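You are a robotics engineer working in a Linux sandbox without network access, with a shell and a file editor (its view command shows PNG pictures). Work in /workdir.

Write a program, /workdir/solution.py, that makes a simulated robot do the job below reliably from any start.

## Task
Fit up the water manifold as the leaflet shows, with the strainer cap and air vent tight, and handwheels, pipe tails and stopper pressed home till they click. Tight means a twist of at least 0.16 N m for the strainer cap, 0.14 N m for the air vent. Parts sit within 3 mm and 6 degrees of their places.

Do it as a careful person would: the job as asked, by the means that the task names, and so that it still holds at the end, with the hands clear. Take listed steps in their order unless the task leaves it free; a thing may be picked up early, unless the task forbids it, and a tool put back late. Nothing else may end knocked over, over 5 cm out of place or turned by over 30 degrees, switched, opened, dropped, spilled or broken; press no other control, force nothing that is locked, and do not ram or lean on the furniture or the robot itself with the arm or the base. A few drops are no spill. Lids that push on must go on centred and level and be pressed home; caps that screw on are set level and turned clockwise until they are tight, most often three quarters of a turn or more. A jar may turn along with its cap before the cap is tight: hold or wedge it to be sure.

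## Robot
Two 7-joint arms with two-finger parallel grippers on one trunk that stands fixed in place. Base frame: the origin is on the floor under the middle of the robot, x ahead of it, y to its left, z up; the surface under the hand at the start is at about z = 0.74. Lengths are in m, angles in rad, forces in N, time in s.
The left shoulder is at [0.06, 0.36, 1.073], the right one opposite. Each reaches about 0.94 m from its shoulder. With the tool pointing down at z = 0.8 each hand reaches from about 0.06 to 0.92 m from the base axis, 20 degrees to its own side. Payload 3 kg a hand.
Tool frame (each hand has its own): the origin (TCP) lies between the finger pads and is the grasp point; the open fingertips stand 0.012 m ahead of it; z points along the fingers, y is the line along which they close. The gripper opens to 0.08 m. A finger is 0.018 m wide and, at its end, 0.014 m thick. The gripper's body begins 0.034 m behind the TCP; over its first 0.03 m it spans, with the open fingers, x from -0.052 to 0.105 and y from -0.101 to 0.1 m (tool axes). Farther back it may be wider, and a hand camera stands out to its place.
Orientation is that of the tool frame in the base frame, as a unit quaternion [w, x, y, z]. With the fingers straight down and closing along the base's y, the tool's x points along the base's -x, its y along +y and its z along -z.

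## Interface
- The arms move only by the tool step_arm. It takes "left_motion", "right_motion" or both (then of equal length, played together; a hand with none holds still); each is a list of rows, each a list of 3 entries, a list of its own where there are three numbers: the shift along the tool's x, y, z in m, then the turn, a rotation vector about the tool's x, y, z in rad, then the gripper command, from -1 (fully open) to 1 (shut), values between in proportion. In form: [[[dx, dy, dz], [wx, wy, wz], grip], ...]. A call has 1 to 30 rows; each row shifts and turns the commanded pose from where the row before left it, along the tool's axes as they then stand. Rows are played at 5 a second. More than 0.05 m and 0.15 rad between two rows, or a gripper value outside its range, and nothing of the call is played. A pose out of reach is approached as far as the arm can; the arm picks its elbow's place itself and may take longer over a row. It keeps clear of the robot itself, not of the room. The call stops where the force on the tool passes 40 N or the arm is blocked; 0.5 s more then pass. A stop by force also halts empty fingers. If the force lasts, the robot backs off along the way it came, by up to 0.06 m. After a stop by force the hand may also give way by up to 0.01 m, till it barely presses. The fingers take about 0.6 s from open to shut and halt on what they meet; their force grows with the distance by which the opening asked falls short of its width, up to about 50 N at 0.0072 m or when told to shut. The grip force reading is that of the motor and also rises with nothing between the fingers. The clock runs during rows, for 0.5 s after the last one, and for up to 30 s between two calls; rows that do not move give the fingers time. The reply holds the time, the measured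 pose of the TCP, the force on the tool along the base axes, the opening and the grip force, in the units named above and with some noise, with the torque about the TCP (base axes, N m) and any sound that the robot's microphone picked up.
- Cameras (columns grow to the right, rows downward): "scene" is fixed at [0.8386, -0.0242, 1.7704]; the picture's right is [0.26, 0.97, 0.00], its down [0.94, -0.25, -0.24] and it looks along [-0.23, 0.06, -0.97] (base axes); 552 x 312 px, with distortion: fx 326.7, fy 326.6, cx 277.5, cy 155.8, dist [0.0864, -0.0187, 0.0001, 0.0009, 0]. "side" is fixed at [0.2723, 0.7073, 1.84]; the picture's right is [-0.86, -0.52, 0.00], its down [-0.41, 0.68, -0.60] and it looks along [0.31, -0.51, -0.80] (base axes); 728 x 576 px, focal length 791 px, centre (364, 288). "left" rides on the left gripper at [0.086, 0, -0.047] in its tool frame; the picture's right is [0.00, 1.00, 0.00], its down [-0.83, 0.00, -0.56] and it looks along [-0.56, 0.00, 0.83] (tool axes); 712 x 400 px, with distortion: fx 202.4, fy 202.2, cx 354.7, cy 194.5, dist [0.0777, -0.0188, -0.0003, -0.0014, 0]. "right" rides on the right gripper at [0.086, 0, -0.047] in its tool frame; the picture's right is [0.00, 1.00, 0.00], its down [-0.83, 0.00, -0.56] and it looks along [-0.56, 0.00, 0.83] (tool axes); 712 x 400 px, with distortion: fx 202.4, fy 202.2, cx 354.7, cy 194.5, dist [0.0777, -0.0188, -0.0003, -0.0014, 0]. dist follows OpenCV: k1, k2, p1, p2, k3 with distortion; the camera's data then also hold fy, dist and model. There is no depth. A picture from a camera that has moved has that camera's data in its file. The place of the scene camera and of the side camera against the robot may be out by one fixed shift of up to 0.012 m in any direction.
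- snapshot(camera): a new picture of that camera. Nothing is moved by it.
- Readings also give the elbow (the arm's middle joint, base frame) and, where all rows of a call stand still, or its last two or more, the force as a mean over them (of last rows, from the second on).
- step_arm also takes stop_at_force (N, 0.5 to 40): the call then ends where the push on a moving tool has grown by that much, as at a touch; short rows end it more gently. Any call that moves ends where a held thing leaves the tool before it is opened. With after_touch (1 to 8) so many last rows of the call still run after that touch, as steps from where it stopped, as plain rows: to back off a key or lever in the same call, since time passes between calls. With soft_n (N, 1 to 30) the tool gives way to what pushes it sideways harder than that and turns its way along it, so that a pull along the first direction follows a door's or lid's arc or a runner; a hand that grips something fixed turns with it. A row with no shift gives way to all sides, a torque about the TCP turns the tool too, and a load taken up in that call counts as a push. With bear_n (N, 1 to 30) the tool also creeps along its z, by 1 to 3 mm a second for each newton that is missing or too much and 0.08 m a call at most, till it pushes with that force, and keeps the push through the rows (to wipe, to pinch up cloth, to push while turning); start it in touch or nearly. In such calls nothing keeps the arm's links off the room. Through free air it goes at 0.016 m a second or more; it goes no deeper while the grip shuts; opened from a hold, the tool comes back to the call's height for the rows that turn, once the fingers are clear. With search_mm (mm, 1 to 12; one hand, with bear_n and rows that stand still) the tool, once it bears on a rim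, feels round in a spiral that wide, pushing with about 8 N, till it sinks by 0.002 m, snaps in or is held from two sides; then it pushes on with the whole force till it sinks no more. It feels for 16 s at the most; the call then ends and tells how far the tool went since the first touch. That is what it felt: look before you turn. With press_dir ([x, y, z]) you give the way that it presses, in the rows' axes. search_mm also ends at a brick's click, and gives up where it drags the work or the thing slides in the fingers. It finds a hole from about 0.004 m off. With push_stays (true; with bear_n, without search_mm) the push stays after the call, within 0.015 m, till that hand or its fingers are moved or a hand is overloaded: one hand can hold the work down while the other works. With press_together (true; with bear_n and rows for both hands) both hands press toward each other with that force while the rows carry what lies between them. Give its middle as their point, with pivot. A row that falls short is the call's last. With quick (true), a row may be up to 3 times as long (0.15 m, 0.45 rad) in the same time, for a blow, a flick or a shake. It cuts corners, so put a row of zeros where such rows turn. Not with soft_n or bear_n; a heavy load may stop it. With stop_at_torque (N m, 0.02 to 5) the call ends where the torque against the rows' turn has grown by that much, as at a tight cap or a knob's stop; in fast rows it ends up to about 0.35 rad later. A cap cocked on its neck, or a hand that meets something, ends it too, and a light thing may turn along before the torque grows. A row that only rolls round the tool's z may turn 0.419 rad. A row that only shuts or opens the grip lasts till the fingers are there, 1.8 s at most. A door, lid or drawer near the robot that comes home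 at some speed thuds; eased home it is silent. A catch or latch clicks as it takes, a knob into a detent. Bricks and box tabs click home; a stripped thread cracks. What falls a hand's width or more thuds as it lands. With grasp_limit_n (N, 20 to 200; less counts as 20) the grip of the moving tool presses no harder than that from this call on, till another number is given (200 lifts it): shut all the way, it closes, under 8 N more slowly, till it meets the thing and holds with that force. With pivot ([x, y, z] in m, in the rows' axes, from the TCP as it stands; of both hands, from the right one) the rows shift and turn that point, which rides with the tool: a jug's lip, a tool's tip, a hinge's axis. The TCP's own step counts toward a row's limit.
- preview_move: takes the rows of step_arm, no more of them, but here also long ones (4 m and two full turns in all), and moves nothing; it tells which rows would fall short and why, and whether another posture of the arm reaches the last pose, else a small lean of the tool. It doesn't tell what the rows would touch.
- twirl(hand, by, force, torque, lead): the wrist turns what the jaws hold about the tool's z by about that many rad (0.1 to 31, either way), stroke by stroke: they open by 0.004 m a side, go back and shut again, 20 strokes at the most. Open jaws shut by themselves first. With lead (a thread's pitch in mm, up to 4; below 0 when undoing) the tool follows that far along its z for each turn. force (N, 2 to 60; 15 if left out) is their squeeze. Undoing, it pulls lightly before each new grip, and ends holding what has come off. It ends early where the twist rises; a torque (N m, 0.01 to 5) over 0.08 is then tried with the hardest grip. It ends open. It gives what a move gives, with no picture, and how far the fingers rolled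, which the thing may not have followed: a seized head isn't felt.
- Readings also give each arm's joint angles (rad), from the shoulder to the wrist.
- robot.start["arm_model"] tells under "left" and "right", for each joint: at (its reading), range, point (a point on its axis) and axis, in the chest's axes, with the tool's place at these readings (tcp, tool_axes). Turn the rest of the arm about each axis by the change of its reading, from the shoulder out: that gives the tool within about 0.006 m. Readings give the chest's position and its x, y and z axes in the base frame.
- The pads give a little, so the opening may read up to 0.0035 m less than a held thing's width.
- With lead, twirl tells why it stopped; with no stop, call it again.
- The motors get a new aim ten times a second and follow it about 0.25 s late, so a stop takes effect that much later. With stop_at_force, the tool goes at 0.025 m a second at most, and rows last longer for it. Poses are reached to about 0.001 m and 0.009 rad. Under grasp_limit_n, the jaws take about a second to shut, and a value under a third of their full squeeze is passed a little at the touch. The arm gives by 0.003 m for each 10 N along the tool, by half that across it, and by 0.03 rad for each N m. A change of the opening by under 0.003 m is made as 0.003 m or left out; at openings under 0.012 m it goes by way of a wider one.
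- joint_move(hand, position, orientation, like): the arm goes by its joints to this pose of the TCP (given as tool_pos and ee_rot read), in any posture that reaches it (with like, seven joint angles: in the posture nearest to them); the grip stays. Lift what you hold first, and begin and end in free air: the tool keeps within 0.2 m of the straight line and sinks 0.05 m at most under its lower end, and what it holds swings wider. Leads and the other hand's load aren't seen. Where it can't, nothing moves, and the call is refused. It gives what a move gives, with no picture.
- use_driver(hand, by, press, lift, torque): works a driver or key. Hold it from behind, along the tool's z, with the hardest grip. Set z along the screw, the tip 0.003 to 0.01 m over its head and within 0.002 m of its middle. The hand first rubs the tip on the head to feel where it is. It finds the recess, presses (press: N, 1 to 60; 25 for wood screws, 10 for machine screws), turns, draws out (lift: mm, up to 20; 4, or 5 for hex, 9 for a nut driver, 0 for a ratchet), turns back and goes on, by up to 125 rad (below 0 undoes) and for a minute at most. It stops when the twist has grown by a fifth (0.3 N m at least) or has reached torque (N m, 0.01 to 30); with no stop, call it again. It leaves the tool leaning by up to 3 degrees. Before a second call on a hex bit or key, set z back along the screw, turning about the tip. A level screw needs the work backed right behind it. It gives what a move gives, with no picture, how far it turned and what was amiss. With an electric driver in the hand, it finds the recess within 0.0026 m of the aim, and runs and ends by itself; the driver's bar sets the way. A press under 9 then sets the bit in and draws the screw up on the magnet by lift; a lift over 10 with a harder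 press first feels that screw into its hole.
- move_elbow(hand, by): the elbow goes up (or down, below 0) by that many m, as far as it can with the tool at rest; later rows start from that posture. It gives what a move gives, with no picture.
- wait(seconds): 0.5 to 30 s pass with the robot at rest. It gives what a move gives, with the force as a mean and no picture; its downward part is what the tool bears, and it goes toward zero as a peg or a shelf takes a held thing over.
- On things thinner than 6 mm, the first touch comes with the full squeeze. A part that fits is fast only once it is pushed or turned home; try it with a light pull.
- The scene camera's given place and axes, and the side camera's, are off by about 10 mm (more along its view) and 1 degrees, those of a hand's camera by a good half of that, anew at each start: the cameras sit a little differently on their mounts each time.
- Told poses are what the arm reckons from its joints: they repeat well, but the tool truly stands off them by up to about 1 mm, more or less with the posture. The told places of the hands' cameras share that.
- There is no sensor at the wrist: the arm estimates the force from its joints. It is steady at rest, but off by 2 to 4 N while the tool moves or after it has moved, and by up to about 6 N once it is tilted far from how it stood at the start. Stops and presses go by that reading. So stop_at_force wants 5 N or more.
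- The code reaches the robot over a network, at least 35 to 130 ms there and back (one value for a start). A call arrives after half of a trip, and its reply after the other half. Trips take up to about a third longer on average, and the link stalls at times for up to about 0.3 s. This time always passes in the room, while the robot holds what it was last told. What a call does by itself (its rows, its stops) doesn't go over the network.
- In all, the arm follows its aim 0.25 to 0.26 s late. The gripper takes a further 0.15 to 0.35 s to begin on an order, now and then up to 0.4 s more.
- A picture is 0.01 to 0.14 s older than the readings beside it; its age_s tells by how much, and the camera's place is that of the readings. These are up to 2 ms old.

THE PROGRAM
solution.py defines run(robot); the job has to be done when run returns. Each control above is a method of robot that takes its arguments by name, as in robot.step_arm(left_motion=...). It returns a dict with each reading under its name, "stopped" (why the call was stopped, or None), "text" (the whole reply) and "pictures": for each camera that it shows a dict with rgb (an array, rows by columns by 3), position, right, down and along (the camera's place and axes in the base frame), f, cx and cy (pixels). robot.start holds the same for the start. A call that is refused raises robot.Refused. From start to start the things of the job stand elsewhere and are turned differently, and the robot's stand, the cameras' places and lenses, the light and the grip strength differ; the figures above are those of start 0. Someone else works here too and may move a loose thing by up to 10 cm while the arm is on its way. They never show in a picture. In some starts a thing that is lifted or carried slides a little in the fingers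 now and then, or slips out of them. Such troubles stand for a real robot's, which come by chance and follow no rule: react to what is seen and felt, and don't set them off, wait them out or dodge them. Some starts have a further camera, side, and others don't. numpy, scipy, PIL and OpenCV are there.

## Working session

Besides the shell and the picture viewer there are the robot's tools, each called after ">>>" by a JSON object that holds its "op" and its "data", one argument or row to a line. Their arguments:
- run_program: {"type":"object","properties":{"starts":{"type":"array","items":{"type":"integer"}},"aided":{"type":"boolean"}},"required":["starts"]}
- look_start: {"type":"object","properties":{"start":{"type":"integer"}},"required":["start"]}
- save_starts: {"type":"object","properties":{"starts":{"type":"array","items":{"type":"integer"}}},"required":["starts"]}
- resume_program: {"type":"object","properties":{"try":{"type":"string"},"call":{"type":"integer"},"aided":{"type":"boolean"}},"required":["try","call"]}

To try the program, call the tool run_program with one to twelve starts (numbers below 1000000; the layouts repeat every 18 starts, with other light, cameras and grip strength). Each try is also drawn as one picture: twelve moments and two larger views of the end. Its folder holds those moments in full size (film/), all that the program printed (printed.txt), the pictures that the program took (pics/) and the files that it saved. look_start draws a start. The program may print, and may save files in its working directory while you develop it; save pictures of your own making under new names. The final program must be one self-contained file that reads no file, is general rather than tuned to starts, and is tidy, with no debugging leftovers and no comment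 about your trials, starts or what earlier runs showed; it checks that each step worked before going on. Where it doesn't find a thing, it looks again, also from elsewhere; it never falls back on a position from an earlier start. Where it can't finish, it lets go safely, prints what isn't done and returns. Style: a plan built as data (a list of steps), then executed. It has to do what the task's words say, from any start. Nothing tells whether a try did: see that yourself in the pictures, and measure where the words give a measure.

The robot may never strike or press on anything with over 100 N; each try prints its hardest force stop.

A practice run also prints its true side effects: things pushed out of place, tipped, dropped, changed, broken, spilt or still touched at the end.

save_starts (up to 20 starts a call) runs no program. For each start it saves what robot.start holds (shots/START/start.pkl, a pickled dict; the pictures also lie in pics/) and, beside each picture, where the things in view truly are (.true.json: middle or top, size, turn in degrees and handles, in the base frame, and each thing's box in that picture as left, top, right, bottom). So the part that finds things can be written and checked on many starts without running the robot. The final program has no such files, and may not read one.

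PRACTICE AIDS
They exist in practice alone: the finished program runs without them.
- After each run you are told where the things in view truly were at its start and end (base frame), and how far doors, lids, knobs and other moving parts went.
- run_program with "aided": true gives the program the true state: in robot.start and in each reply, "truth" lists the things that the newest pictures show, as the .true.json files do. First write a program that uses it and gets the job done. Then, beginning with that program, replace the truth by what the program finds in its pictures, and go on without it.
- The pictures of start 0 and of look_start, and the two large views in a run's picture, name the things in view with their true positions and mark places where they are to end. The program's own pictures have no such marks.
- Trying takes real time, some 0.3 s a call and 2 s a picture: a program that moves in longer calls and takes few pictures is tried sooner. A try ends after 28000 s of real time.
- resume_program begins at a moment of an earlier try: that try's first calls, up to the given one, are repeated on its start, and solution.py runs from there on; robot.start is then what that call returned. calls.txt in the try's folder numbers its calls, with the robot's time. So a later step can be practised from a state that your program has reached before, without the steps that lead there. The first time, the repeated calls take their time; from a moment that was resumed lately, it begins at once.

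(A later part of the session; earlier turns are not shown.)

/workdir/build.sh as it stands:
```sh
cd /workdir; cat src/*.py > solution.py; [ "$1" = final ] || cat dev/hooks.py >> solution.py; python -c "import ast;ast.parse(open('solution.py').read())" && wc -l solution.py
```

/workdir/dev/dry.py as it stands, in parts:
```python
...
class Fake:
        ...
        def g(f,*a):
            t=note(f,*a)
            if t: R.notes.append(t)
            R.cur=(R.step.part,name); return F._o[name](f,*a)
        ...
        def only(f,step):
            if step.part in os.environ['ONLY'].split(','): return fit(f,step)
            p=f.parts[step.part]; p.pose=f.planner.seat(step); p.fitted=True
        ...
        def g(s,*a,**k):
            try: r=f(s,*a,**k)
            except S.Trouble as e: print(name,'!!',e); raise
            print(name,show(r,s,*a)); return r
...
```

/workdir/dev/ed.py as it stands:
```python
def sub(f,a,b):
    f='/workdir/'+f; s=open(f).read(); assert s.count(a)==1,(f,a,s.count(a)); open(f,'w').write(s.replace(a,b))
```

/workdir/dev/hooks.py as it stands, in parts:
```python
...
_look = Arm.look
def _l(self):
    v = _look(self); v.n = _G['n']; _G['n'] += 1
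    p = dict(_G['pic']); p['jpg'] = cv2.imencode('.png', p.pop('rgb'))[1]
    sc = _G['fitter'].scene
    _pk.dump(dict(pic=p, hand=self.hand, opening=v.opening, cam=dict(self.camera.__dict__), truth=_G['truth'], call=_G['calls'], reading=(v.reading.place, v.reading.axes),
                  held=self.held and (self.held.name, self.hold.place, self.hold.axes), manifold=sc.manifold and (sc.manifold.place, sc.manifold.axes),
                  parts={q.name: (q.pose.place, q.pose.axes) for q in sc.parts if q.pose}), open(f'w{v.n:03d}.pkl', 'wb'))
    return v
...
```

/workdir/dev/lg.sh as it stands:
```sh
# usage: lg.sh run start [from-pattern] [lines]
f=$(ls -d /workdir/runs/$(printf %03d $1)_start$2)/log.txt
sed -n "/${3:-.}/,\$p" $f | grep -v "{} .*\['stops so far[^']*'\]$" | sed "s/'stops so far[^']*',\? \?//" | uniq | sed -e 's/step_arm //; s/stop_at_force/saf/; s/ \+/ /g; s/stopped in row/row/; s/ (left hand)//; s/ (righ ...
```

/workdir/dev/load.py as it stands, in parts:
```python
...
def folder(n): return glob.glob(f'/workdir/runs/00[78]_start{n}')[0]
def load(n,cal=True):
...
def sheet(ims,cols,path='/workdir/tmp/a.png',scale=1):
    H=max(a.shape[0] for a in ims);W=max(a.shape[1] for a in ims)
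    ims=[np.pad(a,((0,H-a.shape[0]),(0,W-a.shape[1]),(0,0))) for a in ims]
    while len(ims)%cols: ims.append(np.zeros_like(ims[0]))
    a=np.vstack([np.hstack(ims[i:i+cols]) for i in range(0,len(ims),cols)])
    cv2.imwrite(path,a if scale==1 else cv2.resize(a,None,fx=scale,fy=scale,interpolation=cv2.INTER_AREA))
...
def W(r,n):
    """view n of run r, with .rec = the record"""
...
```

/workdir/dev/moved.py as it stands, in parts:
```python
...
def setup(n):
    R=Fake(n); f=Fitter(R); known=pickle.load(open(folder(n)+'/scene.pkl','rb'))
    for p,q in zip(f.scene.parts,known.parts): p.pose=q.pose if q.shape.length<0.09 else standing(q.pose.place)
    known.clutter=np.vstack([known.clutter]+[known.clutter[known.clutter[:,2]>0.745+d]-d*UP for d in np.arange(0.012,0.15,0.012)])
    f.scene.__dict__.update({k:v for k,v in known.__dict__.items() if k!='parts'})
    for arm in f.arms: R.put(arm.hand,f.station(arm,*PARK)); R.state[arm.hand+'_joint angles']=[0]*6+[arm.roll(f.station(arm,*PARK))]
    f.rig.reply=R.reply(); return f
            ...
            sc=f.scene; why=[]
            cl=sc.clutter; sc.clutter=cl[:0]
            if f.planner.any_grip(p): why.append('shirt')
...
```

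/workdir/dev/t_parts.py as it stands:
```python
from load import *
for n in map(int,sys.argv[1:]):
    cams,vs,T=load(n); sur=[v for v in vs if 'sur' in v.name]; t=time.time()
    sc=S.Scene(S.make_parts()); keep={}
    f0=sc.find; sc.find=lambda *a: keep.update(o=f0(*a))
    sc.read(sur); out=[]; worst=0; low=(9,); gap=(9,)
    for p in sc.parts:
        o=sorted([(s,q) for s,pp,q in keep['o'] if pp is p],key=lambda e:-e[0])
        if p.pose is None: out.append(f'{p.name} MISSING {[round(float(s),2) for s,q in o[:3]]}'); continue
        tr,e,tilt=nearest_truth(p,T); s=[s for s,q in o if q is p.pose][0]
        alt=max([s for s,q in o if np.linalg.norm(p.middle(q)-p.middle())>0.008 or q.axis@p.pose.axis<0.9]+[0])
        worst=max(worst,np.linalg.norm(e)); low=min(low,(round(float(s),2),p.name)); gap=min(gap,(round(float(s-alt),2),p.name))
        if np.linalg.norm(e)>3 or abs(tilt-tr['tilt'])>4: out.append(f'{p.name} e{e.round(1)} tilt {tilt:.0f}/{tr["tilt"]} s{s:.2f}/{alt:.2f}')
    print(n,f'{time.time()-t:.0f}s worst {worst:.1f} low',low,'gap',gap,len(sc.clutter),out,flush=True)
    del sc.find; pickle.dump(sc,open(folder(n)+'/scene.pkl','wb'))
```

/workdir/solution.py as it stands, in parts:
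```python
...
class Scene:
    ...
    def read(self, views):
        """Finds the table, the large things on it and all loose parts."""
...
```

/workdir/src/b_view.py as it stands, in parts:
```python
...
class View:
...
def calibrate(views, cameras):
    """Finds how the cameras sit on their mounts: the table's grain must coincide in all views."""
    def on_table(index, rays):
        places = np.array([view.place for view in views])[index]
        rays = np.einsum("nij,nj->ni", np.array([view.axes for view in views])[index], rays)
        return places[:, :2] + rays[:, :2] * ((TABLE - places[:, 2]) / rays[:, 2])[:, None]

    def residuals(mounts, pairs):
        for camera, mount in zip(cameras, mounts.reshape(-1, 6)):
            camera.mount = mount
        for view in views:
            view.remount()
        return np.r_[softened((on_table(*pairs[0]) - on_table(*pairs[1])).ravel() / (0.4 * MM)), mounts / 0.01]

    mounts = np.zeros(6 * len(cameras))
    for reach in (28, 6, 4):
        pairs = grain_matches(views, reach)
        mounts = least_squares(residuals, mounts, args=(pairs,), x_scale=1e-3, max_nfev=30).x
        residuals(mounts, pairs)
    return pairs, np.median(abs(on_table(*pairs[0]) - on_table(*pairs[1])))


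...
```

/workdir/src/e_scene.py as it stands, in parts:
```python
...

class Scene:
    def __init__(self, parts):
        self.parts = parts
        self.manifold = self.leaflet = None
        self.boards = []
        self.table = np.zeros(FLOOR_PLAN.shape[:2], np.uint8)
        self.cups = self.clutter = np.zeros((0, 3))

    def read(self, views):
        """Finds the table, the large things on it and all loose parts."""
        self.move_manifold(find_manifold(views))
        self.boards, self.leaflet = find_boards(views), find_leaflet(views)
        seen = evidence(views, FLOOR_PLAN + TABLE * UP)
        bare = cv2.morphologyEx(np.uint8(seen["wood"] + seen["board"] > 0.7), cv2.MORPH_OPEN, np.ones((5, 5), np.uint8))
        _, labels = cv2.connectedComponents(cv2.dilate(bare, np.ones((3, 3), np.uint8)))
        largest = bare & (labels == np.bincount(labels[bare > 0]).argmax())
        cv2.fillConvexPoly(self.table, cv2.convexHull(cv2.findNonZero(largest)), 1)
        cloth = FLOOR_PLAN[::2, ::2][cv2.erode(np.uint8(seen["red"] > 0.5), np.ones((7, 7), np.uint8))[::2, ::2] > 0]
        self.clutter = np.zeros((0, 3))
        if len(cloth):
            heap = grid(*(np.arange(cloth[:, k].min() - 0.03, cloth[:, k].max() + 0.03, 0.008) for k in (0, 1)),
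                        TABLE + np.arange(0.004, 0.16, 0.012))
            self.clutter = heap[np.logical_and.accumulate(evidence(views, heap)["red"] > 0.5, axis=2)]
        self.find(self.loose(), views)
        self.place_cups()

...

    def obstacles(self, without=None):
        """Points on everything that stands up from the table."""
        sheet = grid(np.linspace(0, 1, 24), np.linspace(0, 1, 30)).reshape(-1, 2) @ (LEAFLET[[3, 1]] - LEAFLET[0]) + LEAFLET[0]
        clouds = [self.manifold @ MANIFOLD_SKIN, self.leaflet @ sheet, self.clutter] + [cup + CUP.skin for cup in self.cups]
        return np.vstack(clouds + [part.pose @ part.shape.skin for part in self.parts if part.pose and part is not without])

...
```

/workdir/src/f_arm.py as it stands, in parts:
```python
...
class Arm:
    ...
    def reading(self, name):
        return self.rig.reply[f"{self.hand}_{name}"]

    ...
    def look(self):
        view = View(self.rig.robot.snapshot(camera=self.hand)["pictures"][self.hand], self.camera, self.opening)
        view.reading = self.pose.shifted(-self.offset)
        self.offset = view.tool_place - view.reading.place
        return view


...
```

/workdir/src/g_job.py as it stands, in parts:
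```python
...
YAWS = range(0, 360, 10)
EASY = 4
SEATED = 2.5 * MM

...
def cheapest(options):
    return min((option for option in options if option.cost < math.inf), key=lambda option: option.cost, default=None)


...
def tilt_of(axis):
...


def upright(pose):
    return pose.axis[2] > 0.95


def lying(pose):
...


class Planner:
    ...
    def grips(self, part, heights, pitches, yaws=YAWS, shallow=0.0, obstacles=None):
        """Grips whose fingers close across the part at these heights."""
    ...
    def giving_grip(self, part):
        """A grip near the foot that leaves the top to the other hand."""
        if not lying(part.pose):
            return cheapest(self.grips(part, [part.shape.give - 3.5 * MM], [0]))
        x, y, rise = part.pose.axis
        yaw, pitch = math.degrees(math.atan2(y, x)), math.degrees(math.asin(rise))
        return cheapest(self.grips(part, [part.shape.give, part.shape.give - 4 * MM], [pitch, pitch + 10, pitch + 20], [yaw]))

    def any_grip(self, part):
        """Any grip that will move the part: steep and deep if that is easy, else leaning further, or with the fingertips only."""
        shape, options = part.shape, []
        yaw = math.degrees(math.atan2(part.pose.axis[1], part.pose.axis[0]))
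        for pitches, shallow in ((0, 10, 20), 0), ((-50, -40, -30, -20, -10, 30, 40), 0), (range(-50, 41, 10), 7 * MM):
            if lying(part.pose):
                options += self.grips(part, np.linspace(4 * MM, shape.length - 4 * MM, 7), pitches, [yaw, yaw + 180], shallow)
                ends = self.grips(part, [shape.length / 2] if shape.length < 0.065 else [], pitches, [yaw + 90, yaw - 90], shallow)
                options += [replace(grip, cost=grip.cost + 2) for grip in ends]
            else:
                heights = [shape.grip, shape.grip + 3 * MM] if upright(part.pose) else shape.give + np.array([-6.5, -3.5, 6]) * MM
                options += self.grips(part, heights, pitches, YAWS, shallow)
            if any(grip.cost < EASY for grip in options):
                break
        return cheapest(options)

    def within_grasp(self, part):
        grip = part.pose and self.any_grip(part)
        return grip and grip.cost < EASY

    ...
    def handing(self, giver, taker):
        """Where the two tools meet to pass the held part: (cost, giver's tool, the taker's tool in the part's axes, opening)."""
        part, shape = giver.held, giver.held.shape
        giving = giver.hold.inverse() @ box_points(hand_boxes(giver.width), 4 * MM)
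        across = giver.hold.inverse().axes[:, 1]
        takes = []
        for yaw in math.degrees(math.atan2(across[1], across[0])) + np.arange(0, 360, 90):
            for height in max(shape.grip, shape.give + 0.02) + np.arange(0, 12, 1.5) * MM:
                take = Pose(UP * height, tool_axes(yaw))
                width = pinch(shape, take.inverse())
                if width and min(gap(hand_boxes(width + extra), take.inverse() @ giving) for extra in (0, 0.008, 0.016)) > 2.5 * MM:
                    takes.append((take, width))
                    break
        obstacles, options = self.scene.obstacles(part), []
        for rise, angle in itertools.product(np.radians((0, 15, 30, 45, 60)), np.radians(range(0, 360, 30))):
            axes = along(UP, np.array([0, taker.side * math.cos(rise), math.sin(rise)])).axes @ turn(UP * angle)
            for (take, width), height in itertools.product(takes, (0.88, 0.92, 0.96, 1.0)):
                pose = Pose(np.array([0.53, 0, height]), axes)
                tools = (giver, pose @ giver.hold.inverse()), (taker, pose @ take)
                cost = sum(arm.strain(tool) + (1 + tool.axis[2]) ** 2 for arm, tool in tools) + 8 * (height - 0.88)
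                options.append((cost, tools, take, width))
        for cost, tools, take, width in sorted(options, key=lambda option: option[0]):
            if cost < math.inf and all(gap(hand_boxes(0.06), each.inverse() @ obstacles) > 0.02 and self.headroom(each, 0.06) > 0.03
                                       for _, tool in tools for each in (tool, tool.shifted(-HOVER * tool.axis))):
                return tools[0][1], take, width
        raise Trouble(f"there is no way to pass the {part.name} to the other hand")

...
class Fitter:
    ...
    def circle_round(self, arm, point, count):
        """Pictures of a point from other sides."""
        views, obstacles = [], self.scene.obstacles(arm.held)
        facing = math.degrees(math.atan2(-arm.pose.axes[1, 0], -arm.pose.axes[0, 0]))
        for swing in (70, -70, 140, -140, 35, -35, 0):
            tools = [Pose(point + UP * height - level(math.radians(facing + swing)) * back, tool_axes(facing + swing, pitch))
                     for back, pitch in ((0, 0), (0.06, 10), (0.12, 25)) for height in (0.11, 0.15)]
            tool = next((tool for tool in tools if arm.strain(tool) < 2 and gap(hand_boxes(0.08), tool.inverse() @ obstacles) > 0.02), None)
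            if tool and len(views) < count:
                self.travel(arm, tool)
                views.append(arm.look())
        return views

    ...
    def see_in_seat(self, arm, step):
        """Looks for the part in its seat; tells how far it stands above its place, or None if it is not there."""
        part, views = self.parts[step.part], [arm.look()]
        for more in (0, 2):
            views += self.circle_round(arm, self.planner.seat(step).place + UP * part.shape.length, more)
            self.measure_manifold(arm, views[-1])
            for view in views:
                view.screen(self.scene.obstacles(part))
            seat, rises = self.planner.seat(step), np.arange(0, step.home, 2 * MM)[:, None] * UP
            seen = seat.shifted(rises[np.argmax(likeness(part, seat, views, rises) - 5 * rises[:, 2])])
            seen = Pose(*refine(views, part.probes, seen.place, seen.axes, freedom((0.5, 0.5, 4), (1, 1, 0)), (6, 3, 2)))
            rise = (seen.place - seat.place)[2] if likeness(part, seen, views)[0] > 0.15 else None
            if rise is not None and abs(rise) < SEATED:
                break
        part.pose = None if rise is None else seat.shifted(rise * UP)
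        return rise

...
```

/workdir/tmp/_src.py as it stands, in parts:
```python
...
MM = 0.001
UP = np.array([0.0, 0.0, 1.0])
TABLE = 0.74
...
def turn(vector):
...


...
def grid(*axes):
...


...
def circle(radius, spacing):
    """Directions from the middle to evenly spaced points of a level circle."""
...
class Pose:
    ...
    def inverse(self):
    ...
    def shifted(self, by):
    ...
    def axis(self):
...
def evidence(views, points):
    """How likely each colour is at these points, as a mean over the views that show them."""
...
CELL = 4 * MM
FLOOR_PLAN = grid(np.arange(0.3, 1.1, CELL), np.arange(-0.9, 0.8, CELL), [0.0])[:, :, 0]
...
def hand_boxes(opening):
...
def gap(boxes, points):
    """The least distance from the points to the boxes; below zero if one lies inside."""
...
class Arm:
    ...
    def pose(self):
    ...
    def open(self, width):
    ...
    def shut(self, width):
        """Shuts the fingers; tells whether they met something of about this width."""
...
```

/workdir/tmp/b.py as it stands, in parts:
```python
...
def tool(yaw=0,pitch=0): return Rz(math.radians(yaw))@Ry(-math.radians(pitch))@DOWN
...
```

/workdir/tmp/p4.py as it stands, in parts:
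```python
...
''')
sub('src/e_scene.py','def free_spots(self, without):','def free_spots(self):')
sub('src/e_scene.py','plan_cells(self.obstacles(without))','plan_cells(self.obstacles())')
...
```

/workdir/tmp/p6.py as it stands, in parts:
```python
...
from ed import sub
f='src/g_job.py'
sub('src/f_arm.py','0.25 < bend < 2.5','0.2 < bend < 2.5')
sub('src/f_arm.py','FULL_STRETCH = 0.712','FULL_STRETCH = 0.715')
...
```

View /workdir/tmp/a.png

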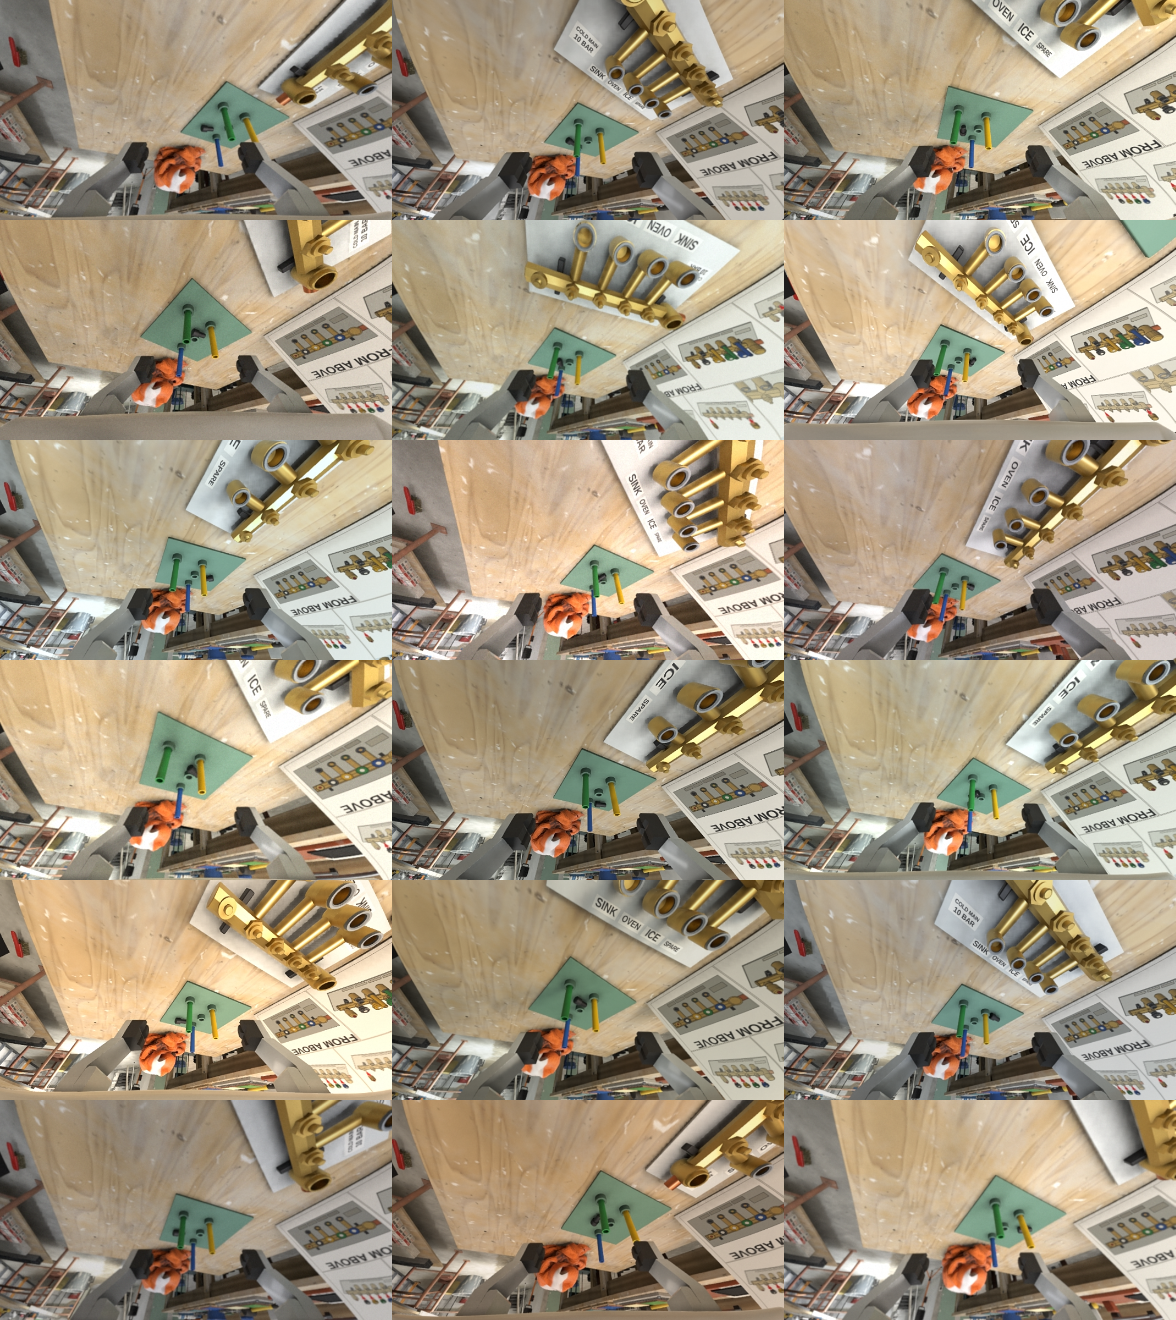

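```bash
cd /workdir/dev && cat > x.py <<'E'
from ed import sub
sub('src/e_scene.py','''        cloth = FLOOR_PLAN[::2, ::2][cv2.erode(np.uint8(seen["red"] > 0.5), np.ones((7, 7), np.uint8))[::2, ::2] > 0]
        self.clutter = np.zeros((0, 3))
        if len(cloth):
            heap = grid(*(np.arange(cloth[:, k].min() - 0.03, cloth[:, k].max() + 0.03, 0.008) for k in (0, 1)),
                        TABLE + np.arange(0.004, 0.16, 0.012))
            self.clutter = heap[np.logical_and.accumulate(evidence(views, heap)["red"] > 0.5, axis=2)]
''','''        self.cloth = heap(seen["red"] > 0.5)
''')
sub('src/e_scene.py','self.cups = self.clutter =','self.cups = self.cloth =')
sub('src/e_scene.py','''    def obstacles(self, without=None):
        """Points on everything that stands up from the table."""''','''    def obstacles(self, without=None, dent=0.0):
        """Points on everything that stands up from the table; the cloth may be dented by so much."""''')
sub('src/e_scene.py','self.leaflet @ sheet, self.clutter]','self.leaflet @ sheet, self.cloth - dent * UP]')
sub('src/e_scene.py','''class Scene:''','''def heap(covered):
    """Points on a dome over the cloth that covers these cells of the floor plan."""
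    outline = np.zeros(covered.shape, np.uint8)
    cells = cv2.findNonZero(cv2.morphologyEx(np.uint8(covered), cv2.MORPH_OPEN, np.ones((7, 7), np.uint8)))
    if cells is not None:
        middle = cells[np.linalg.norm(cells - np.median(cells, 0), axis=-1).argmin()]
        cv2.fillConvexPoly(outline, cv2.convexHull(cells[np.linalg.norm(cells - middle, axis=-1) < 0.25 / CELL]), 1)
    top = np.minimum(2 * CELL * cv2.distanceTransform(outline, cv2.DIST_L2, 5), 0.15)[::2, ::2]
    return np.vstack([FLOOR_PLAN[::2, ::2][(top > height) & (top < height + 0.03)] + (TABLE + height) * UP
                      for height in np.arange(0.004, 0.15, 0.012)])


class Scene:''')
sub('src/g_job.py','''    def any_grip(self, part):
        """Any grip that will move the part: steep and deep if that is easy, else leaning further, or with the fingertips only."""
        shape, options = part.shape, []
        yaw = math.degrees(math.atan2(part.pose.axis[1], part.pose.axis[0]))
        for pitches, shallow in ((0, 10, 20), 0), ((-50, -40, -30, -20, -10, 30, 40), 0), (range(-50, 41, 10), 7 * MM):
            if lying(part.pose):
                options += self.grips(part, np.linspace(4 * MM, shape.length - 4 * MM, 7), pitches, [yaw, yaw + 180], shallow)
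                ends = self.grips(part, [shape.length / 2] if shape.length < 0.065 else [], pitches, [yaw + 90, yaw - 90], shallow)
                options += [replace(grip, cost=grip.cost + 2) for grip in ends]
            else:
                heights = [shape.grip, shape.grip + 3 * MM] if upright(part.pose) else shape.give + np.array([-6.5, -3.5, 6]) * MM
                options += self.grips(part, heights, pitches, YAWS, shallow)
            if any(grip.cost < EASY for grip in options):
                break
        return cheapest(options)

    def within_grasp(self, part):
        grip = part.pose and self.any_grip(part)
''','''    def plain_grip(self, part, obstacles=None):
        """A grip that will move the part: steep and deep if that is easy, else leaning further, or with the fingertips only."""
        shape, yaw, options = part.shape, heading(part.pose.axis), []
        for pitches, shallow in ((0, 10, 20), 0), ((-50, -40, -30, -20, -10, 30, 40, 50), 0), (range(-50, 51, 10), 7 * MM):
            if lying(part.pose):
                options += self.grips(part, np.linspace(4 * MM, shape.length - 4 * MM, 7), pitches, [yaw, yaw + 180], shallow, obstacles)
                ends = self.grips(part, [shape.length / 2] if shape.length < 0.065 else [], pitches, [yaw + 90, yaw - 90], shallow, obstacles)
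                options += [replace(grip, cost=grip.cost + 2) for grip in ends]
            else:
                heights = [shape.grip, shape.grip + 3 * MM] if upright(part.pose) else shape.give + np.array([-6.5, -3.5, 6]) * MM
                options += self.grips(part, heights, pitches, YAWS, shallow, obstacles)
            if any(grip.cost < EASY for grip in options):
                break
        return cheapest(options)

    def skew_grips(self, part, obstacles):
        """Grips that stand askew over a lying part, which swings into line as the fingers shut."""
        for height, skew in itertools.product(np.linspace(0.25, 0.75, 4) * part.shape.length, np.radians((20, -20, 35, -35))):
            point = part.pose @ (UP * height)
            swung = replace(part, pose=Pose(point, turn(UP * skew)) @ part.pose.shifted(-point))
            yaw = heading(swung.pose.axis)
            for grip in self.grips(swung, [height], range(-40, 51, 10), [yaw, yaw + 180], 2 * MM, obstacles):
                wide = self.grip(grip.arm, grip.tool, grip.width / math.cos(skew) + 0.02 * abs(math.tan(skew)), obstacles)
                if gap(hand_boxes(wide.opening), grip.tool.inverse() @ part.pose @ part.shape.skin) > 1.5 * MM:
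                    yield replace(grip, cost=grip.cost + wide.cost + 4 * abs(skew), opening=wide.opening)

    def any_grip(self, part):
        """A plain grip, else a skew one; at a pinch the hand may dent the cloth."""
        for dent in (0.0, 0.03, 0.06):
            obstacles = self.scene.obstacles(part, dent)
            grip = self.plain_grip(part, obstacles) or cheapest(self.skew_grips(part, obstacles) if lying(part.pose) else [])
            if grip:
                return grip
        return None

    def within_grasp(self, part):
        grip = part.pose and self.plain_grip(part)
''')
sub('src/g_job.py','''def upright(pose):''','''def heading(axis):
    return math.degrees(math.atan2(axis[1], axis[0]))


def upright(pose):''')
sub('src/g_job.py','''        x, y, rise = part.pose.axis
        yaw, pitch = math.degrees(math.atan2(y, x)), math.degrees(math.asin(rise))
''','''        yaw, pitch = heading(part.pose.axis), 90 - tilt_of(part.pose.axis)
''')
sub('src/g_job.py','''        across = giver.hold.inverse().axes[:, 1]
        takes = []
        for yaw in math.degrees(math.atan2(across[1], across[0])) + np.arange(0, 360, 90):''','''        takes = []
        for yaw in heading(giver.hold.inverse().axes[:, 1]) + np.arange(0, 360, 90):''')
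sub('src/g_job.py','facing = math.degrees(math.atan2(-arm.pose.axes[1, 0], -arm.pose.axes[0, 0]))','facing = heading(-arm.pose.axes[:, 0])')
E
python x.py
cat > x.py <<'E'
from load import *
from S import *
def hmap(o):
    im=np.full((350,350,3),255,np.uint8)
    for q in o[np.argsort(o[:,2])]:
        col=cv2.applyColorMap(np.uint8([[np.clip((q[2]-.74)/.16,0,1)*255]]),cv2.COLORMAP_JET)[0,0].tolist()
        cv2.circle(im,(int((-.3-q[1])*580),int((1.0-q[0])*580)),2,col,-1)
    return im
ims=[]
for n in range(18,36):
    cams,vs,T=load(n); vs=[v for v in vs if 'sur' in v.name]
    c=heap(evidence(vs,FLOOR_PLAN+TABLE*UP)['red']>0.5)
    known=pickle.load(open(folder(n)+'/scene.pkl','rb')); known.cloth=c; pickle.dump(known,open(folder(n)+'/scene.pkl','wb'))
    im=hmap(known.obstacles()); sh=[t for t in T if 'shirt' in t['name']][0]
    for q in sh['corners']+[sh['centre'],sh['neck']]: cv2.circle(im,(int((-.3-q[1])*580),int((1.0-q[0])*580)),4,(255,0,255),-1)
    ims.append(im); print(n,len(c),len(vs))
sheet(ims,6,scale=.7)
E
python x.py; sed -i '/known.clutter=/d; s/sc\.clutter/sc.cloth/g' moved.py; grep -n clutter *.py
```

```text
18 2572 14
19 2257 14
20 2317 14
21 1929 14
22 1907 14
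23 1918 14
24 2597 14
25 2704 14
26 1838 14
27 2137 14
28 2555 14
29 2559 14
30 2305 14
31 2313 14
32 2324 14
33 2644 14
34 2294 14
35 2418 14
dry.py:47:        known.clutter=np.vstack([known.clutter]+[known.clutter[known.clutter[:,2]>0.745+d]-d*S.UP for d in np.arange(0.012,0.15,0.012)])
map.py:11:    for u in px(sc.clutter): cv2.circle(im,tuple(map(int,u)),1,(0,80,255),-1)
t_parts.py:14:    print(n,f'{time.time()-t:.0f}s worst {worst:.1f} low',low,'gap',gap,len(sc.clutter),out,flush=True)
```

View /workdir/tmp/a.png

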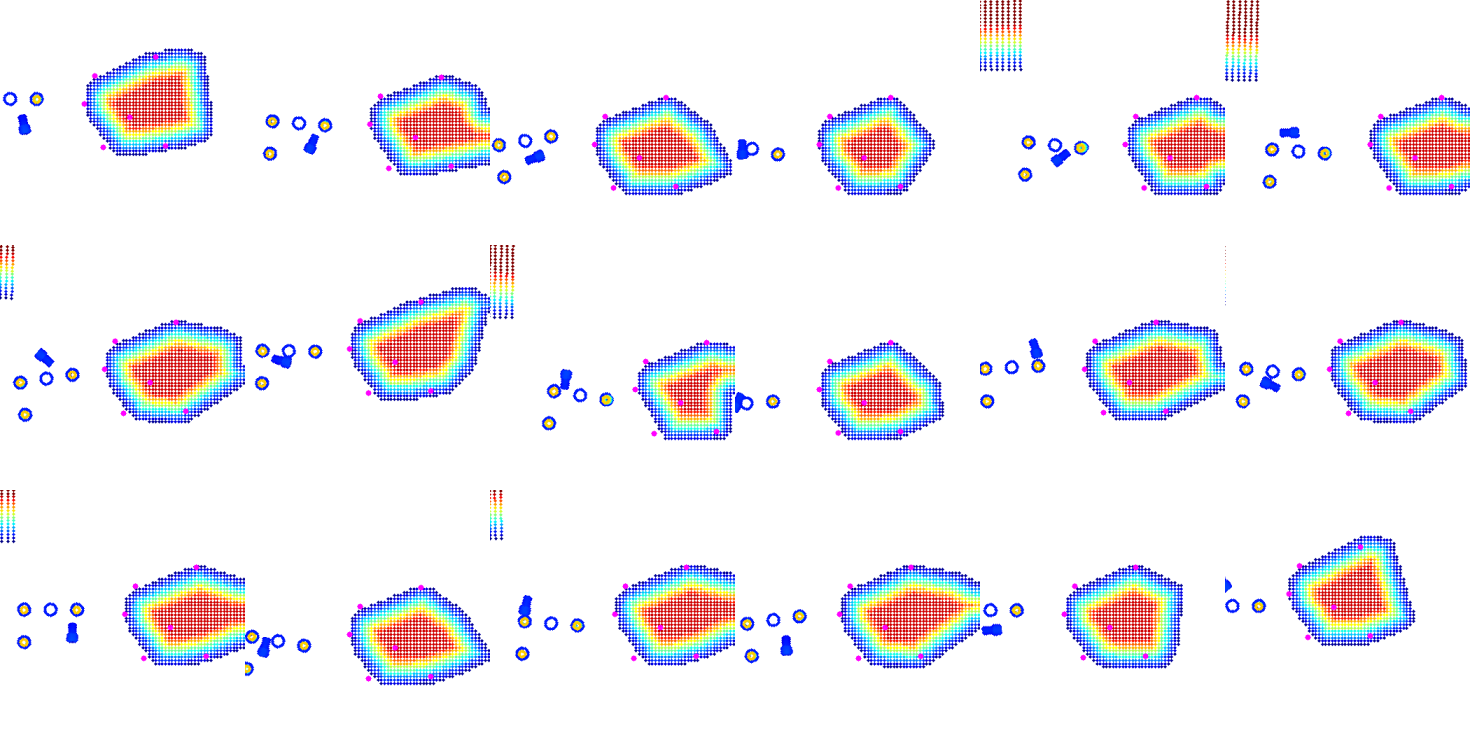

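```bash
cd /workdir/dev && sed -i '/known.clutter=/d' dry.py && sed -i 's/sc\.clutter/sc.cloth/' map.py t_parts.py && cat > x.py <<'E'
from load import *
from moved import setup
from S import *
f=setup(24)
sc=pickle.load(open('/workdir/tmp/s60.pkl','rb'))
vs=[W('19s60',n) for n in range(65,79)]
sc.cloth=heap(evidence(vs,FLOOR_PLAN+TABLE*UP)['red']>0.5)
f.scene=f.planner.scene=sc
p=[p for p in sc.parts if p.name=='stopper'][0]
def show(g): print(g and (round(g.cost,1),g.arm.hand,g.tool.place,round(heading(-g.tool.axes[:,0])),round(tilt_of(-g.tool.axis)),g.width,g.opening))
print(heading(p.pose.axis))
for dent in (0,0.03,0.06):
    o=sc.obstacles(p,dent)
    t=time.time(); show(f.planner.plain_grip(p,o)); show(cheapest(f.planner.skew_grips(p,o))); print(time.time()-t)
E
python x.py; (python moved.py 18 19 20 21 22 23 24 25 26 > ../tmp/m1.txt 2>&1 &  python moved.py 27 28 29 30 31 32 33 34 35 > ../tmp/m2.txt 2>&1; wait); cat ../tmp/m1.txt ../tmp/m2.txt
```

```text
153.1138169112798
(np.float64(1.1), 'right', array([ 0.708, -0.49 ,  0.762]), -27, 0, np.float64(0.0218), np.float64(0.0378))
(np.float64(2.9), 'right', array([ 0.713, -0.493,  0.762]), -47, 0, np.float64(0.0218), np.float64(0.04647848012529893))
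1.0608720779418945
(np.float64(0.8), 'right', array([ 0.713, -0.493,  0.762]), -27, 0, np.float64(0.0218), np.float64(0.0378))
(np.float64(2.7), 'right', array([ 0.713, -0.493,  0.762]), -7, 0, np.float64(0.0218), np.float64(0.04647848012529893))
1.4310352802276611
(np.float64(0.8), 'right', array([ 0.713, -0.493,  0.762]), -27, 0, np.float64(0.0218), np.float64(0.0378))
(np.float64(2.7), 'right', array([ 0.713, -0.493,  0.762]), -7, 0, np.float64(0.0218), np.float64(0.04647848012529893))
1.0127077102661133
total 297
34 17 yellow handwheel  [944. 231. 754.] leaflet [-30. 244.] manifold [ 220. -211.] []
35 9 blue handwheel  [1006.  303.  753.] leaflet [ 18. 303.] manifold [-273. -325.] []
35 11 blue handwheel  [1005.  255.  753.] leaflet [ 16. 255.] manifold [-278. -277.] []
35 15 yellow handwheel  [960. 490. 754.] leaflet [-25. 490.] manifold [-203. -504.] []
total 297
```

```bash
cd /workdir && for d in runs/01[5-9]_start*; do grep -H "twirl" $d/log.txt | sed -E "s/runs\///; s/\/log.txt:/ /; s/\{[^}]*\}//; s/ +/ /g; s/'stopped: /'/; s/fingers rolled: //" | cut -c1-190; done | tail -60; W=200 bash dev/lg.sh 19 64 "=== air vent" 60 | tail -32
```

```text
018_start36 [91|262] . twirl right [ 751.9 -136.5 818.6] F [-1.0, 1.0, -0.6] o 0.0581 ['18.151', 'strokes: 7']
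018_start36 [92|287] . twirl right [ 751.6 -137.3 818.9] F [-0.6, -0.7, 1.1] o 0.0581 ['0.646', 'strokes: 2', 'the twist at the wrist rose to the torque asked for']
018_start36 [143|466] . twirl left [717.8 106.5 833.1] F [0.4, 0.0, -0.4] o 0.0433 ['18.553', 'strokes: 8', 'the twist at the wrist rose to the torque asked for']
018_start37 [71|224] . twirl left [546.7 -93.7 815.3] F [-2.2, -0.1, 0.1] o 0.0573 ['19.024', 'strokes: 7']
018_start37 [72|247] . twirl left [546.5 -94.2 815.7] F [-3.0, 1.8, -0.7] o 0.0552 ['0.017', 'strokes: 2', 'the twist at the wrist rose to the torque asked for']
018_start37 [117|402] . twirl right [ 788.8 -131.7 833.3] F [1.5, 1.0, -0.5] o 0.0422 ['18.186', 'strokes: 8', 'the twist at the wrist rose to the torque asked for']
018_start43 [75|231] . twirl left [592.3 -13.3 817.5] F [-0.1, 0.0, 1.2] o 0.0576 ['17.628', 'strokes: 7']
018_start43 [76|256] . twirl left [593.1 -12.5 817.8] F [0.1, -1.0, 0.1] o 0.058 ['1.117', 'strokes: 3', 'the twist at the wrist rose to the torque asked for']
018_start43 [135|458] . twirl right [ 809. -115.3 833.6] F [-0.7, -0.1, 1.9] o 0.043 ['18.361', 'strokes: 9', 'the twist at the wrist rose to the torque asked for']
018_start47 [67|208] . twirl left [744.1 68.1 820.8] F [-0.1, -1.7, 1.0] o 0.0581 ['19.722', 'strokes: 7']
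018_start47 [68|256] . twirl left [743.9 68.3 819.4] F [0.2, -2.0, 0.0] o 0.0567 ['6.336', 'strokes: 5', 'the twist at the wrist rose to the torque asked for']
018_start47 [186|600] . twirl right [ 744.4 -176.5 833.4] F [0.5, -1.6, 1.0] o 0.043 ['18.535', 'strokes: 9', 'the twist at the wrist rose to the torque asked for']
018_start50 [67|222] . twirl left [512.6 -96.3 816.6] F [-0.6, 0.3, -1.6] o 0.0575 ['18.954', 'strokes: 8', 'the twist at the wrist rose to the torque asked for']
018_start50 [172|522] . twirl right [ 755.4 -127.8 832.3] F [1.3, -0.4, -1.7] o 0.0428 ['18.431', 'strokes: 9', 'the twist at the wrist rose to the torque asked for']
018_start52 [175|478] . twirl right [ 714.4 -118.5 816.8] F [-0.8, 0.3, -0.4] o 0.0578 ['17.453', 'strokes: 7']
018_start52 [176|505] . twirl right [ 712.8 -117.9 816.3] F [-0.5, -0.5, -2.2] o 0.0583 ['1.361', 'strokes: 3', 'the twist at the wrist rose to the torque asked for']
018_start52 [233|686] . twirl left [703.5 125.4 833.4] F [0.4, 0.8, -1.1] o 0.0434 ['17.453', 'strokes: 7']
018_start52 [234|713] . twirl left [703.1 125.7 833.7] F [0.1, 1.4, -0.1] o 0.0432 ['1.955', 'strokes: 3', 'the twist at the wrist rose to the torque asked for']
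018_start53 [96|278] . twirl right [791.3 -35.7 817.2] F [0.8, 1.7, -0.3] o 0.0577 ['17.977', 'strokes: 7']
018_start53 [97|305] . twirl right [788.7 -37. 816.9] F [4.4, 8.1, -3.3] o 0.0567 ['1.309', 'strokes: 3', 'the twist at the wrist rose to the torque asked for']
018_start53 [167|511] . twirl right [550.1 -23.3 834.4] F [1.5, 0.6, 0.7] o 0.0422 ['18.85', 'strokes: 7']
018_start53 [168|533] . twirl right [550.6 -23.9 835.1] F [0.2, 1.4, -0.4] o 0.0425 ['0.017', 'strokes: 2', 'the twist at the wrist rose to the torque asked for']
019_start54 [84|259] . twirl right [ 734.7 -132.8 823.4] F [0.8, 0.1, 3.2] o 0.0799 ['11.17', 'strokes: 6']
019_start54 [85|318] . twirl right [ 732.2 -136.3 822.5] F [-0.7, 0.1, 0.8] o 0.0576 ['7.33', 'strokes: 6', 'the twist at the wrist rose to the torque asked for']
019_start54 [134|493] . twirl left [716.1 107. 830.9] F [-1.1, 1.0, 0.0] o 0.044 ['19.199', 'strokes: 7']
019_start54 [135|515] . twirl left [716.1 106.7 831.4] F [-0.1, 0.7, 1.1] o 0.0438 ['0.297', 'strokes: 2', 'the twist at the wrist rose to the torque asked for']
019_start55 [67|224] . twirl left [544.9 -92.7 815. ] F [0.8, -0.3, 0.9] o 0.0573 ['19.059', 'strokes: 8', 'the twist at the wrist rose to the torque asked for']
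019_start55 [110|384] . twirl right [ 787.7 -131.3 834.3] F [1.5, -0.6, -0.5] o 0.0432 ['18.884', 'strokes: 8', 'the twist at the wrist rose to the torque asked for']
019_start56 [153|449] . twirl left [449.3 -8.3 815.4] F [0.3, 0.2, 1.1] o 0.0581 ['19.007', 'strokes: 8', 'the twist at the wrist rose to the torque asked for']
019_start56 [196|614] . twirl right [694. -24.9 832.9] F [0.4, -1.7, -1.2] o 0.0426 ['18.884', 'strokes: 9', 'the twist at the wrist rose to the torque asked for']
019_start57 [80|266] . twirl left [699.6 -81.1 818.4] F [-0.9, 0.7, -0.2] o 0.057 ['18.605', 'strokes: 9', 'the twist at the wrist rose to the torque asked for']
019_start57 [123|423] . twirl right [467.3 -2.9 834.9] F [0.3, 0.4, 1.3] o 0.0423 ['18.204', 'strokes: 8', 'the twist at the wrist rose to the torque asked for']
019_start58 [65|202] . twirl right [ 719.1 -161.7 815.2] F [-0.5, -1.2, 1.5] o 0.0575 ['17.104', 'strokes: 6']
019_start58 [66|228] . twirl right [ 718.6 -162.8 815. ] F [1.0, 0.1, 1.0] o 0.057 ['1.501', 'strokes: 3', 'the twist at the wrist rose to the torque asked for']
019_start58 [114|411] . twirl left [ 478.6 -212.7 836.5] F [0.4, -0.1, -1.6] o 0.043 ['18.867', 'strokes: 9', 'the twist at the wrist rose to the torque asked for']
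019_start59 [69|219] . twirl right [ 705.6 -240.4 817.9] F [0.5, -0.6, 0.0] o 0.055 ['17.977', 'strokes: 7']
019_start59 [70|244] . twirl right [ 705.9 -239.8 817.5] F [-0.4, -0.5, 0.8] o 0.058 ['0.995', 'strokes: 2', 'the twist at the wrist rose to the torque asked for']
019_start59 [118|422] . twirl left [ 467.9 -181. 834.2] F [0.8, 1.5, 0.5] o 0.0432 ['18.884', 'strokes: 8', 'the twist at the wrist rose to the torque asked for']
019_start60 [67|211] . twirl left [657.6 54.1 821. ] F [1.1, 0.6, 0.3] o 0.0554 ['19.373', 'strokes: 7']
019_start60 [68|249] . twirl left [657.5 54. 820.5] F [1.2, 0.5, 0.6] o 0.0571 ['3.211', 'strokes: 4', 'the twist at the wrist rose to the torque asked for']
019_start60 [111|403] . twirl right [ 658.1 -191.4 832.3] F [0.2, -0.9, 1.0] o 0.0426 ['18.553', 'strokes: 8', 'the twist at the wrist rose to the torque asked for']
019_start62 [67|204] . twirl left [656.6 -30.4 817.7] F [0.6, 0.1, 0.3] o 0.0796 ['13.614', 'strokes: 5']
019_start62 [68|243] . twirl left [656.3 -30.2 816.3] F [-0.6, -0.1, 0.4] o 0.0581 ['5.166', 'strokes: 4', 'the twist at the wrist rose to the torque asked for']
019_start62 [127|442] . twirl right [ 689.8 -272.7 835.1] F [-0.8, -1.0, 1.3] o 0.0421 ['18.867', 'strokes: 9', 'the twist at the wrist rose to the torque asked for']
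019_start63 [67|220] . twirl left [483.8 39.6 815.2] F [-1.2, -1.1, 0.3] o 0.0554 ['18.867', 'strokes: 8', 'the twist at the wrist rose to the torque asked for']
019_start63 [110|367] . twirl right [722.3 -28.1 833.9] F [0.4, 0.7, -0.3] o 0.0424 ['18.675', 'strokes: 7']
019_start63 [111|389] . twirl right [722. -28.2 833.7] F [0.0, 1.4, 0.1] o 0.0432 ['0.297', 'strokes: 2', 'the twist at the wrist rose to the torque asked for']
019_start64 [67|218] . twirl left [715.9 58.1 815.9] F [1.6, 0.0, 1.2] o 0.057 ['18.762', 'strokes: 8', 'the twist at the wrist rose to the torque asked for']
019_start64 [128|350] . twirl right [ 719.8 -187.2 837. ] F [-0.7, 2.4, 1.6] o 0.0273 ['the force on the tool passed its limit at 40 N (the readings are from after the stop); the commanded p
019_start64 [204|612] . twirl right [ 720.4 -187. 832.9] F [2.9, 2.2, -1.7] o 0.0435 ['14.94', 'strokes: 8', 'the twist at the wrist rose to the torque asked for']
[128|350] . twirl right {'by': 31, 'force': 20, 'torque': 0.28, 'lead': 1.5} [ 719.8 -187.2 837. ] F [-0.7, 2.4, 1.6] o 0.0273 ['stopped: the force on the tool passed its limit at 40 N (the readings a
Fitting the air vent: the air vent did not come tight: the force on the tool passed its limit at 40 N (the readings are from after the stop); the commanded pose is now the measured one; trying again.
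[130|352] survey 
[192|502] survey -> manifold [683.45 -61.22 740. ] air vent None; stopper [746.0, -434.0, 759.0]; blue handwheel [604.0, 161.0, 761.0]; green handwheel [696.0, 258.0, 761.0]; yellow handwheel [718.0, 
[192|502] fit ==================== air vent
[192|502] regrip 
[195|527] mm -> w53 0.73 [683.59 -61.33] yaw -89.03
[199|534] mm -> w55 0.67 [683.65 -60.74] yaw -89.15
[199|534] see_in_seat -> w55 rise 4.0 T [ 0.51 1.79 -0.99] tilt 0
[199|534] take right air vent [ 720.5 -185.2 836. ] yaw 100 tilt 0.0 cost 0.7 w 28/44
[202|540] . right {'saf': 9} [ 720.8 -186.2 836.9] F [0.8, 1.0, -0.5] o 0.0437 []
[204|612] . twirl right {'by': 31, 'force': 20, 'torque': 0.28, 'lead': 1.5} [ 720.4 -187. 832.9] F [2.9, 2.2, -1.7] o 0.0435 ['fingers rolled: 14.94', 'strokes: 8', 'stopped: the twist at the wrist r
[208|615] mm -> w56 0.73 [683.39 -61.01] yaw -89.05
[208|615] see_in_seat -> w56 rise 1.3 T [0.45 1.58 0.29] tilt 0
[208|615] fit ==================== blue handwheel
[211|624] confirm -> w57 True [604.03 162.33 748. ] T [0.03 1.33 0.65] tilt 0
[211|624] take right blue handwheel [604. 162.3 771. ] yaw 60 tilt 0.0 cost 0.7 w 32/48
[214|635] . right {'saf': 9} [603.9 161.2 771.2] F [0.4, 1.4, -1.0] o 0.0475 []
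[218|640] check_hold -> w58 ok hold [-0.19 -0. 22.69] z[-0. 0. -1.] T [-0.18 1.06 0.41] tilt 0
[218|640] mm -> w58 0.74 [683.22 -61.49] yaw -89.03
[219|643] . right {'saf': 6} [716.3 6. 842.8] F [2.4, 2.5, 0.6] o 0.0305 []
[220|644] . right {'saf': 6} [717.2 6.4 837.5] F [1.8, 1.3, 1.1] o 0.0305 []
[221|646] . right {'saf': 6} [717.2 6.1 826.5] F [2.7, 0.7, -0.8] o 0.0305 ['row 7 FORCE']
[221|646] depth -> 9.1 lateral [0.37 0.05] [717.3 6.9 826.1] yaw 58 tilt 0.2
[222|649] . right {'saf': 25} [717. 6.1 825.2] F [1.7, -0.3, -0.5] o 0.0305 ['heard: snap', 'row 8 FORCE']
[226|652] mm -> w59 0.74 [683.05 -61.32] yaw -89.12
[226|652] see_in_seat -> w59 rise 0.4 T [0. 1.22 0.1 ] tilt 0
[226|652] fit ==================== green handwheel
[231|666] confirm -> w60 True [695.43 259.14 747.95] T [-0.57 1.14 0.6 ] tilt 0
[231|666] take left green handwheel [695.4 259.1 770.9] yaw -0 tilt 0.0 cost 1.0 w 32/48
[234|676] . left {'saf': 9} [695.9 259.6 770.4] F [2.0, 2.7, 2.5] o 0.0478 []
[238|682] check_hold -> w61 ok hold [-0.1 0. 22.81] z[ 0. -0. -1.] T [-0.91 0.73 0.14] tilt 0grep: runs/015_start3/log.txt: No such file or directory
grep: runs/016_start3/log.txt: No such file or directory
grep: runs/017_start17/log.txt: No such file or directory
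```

```bash
cd /workdir/dev && cat > x.py <<'E'
from ed import sub
sub('src/g_job.py','SEATED = 2.5 * MM','SEATED = 3.5 * MM')
sub('src/g_job.py','if rise is not None and abs(rise) < SEATED:','if rise is not None and abs(rise) < 0.7 * SEATED:')
sub('src/b_view.py','''    return pairs, np.median(abs(on_table(*pairs[0]) - on_table(*pairs[1])))
''','')
sub('src/f_arm.py','''        view.reading = self.pose.shifted(-self.offset)
        self.offset = view.tool_place - view.reading.place
''','''        self.offset = view.tool_place - self.reading("tool_pos")
''')
sub('dev/hooks.py',"v = _look(self); v.n","v = _look(self); v.reading = self.pose.shifted(-self.offset); v.n")
E
python x.py; cd ..; python -m pyflakes --version 2>/dev/null; bash build.sh final; python - <<'E'
import ast,re
s=open('/workdir/solution.py').read(); t=ast.parse(s)
names=set()
for n in ast.walk(t):
    if isinstance(n,(ast.FunctionDef,ast.ClassDef)): names.add(n.name)
for n in t.body:
    if isinstance(n,ast.Assign):
        for x in ast.walk(n.targets[0]):
            if isinstance(x,ast.Name): names.add(x.id)
    if isinstance(n,(ast.Import,ast.ImportFrom)): names|={a.asname or a.name for a in n.names}
print([n for n in names if len(re.findall(r'\b'+n+r'\b',s))<2])
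print(max(len(l) for l in s.split('\n')))
E
bash build.sh
```

```text
1802 solution.py
['run', '__matmul__', '__getitem__', '__add__']
148
1882 solution.py
```

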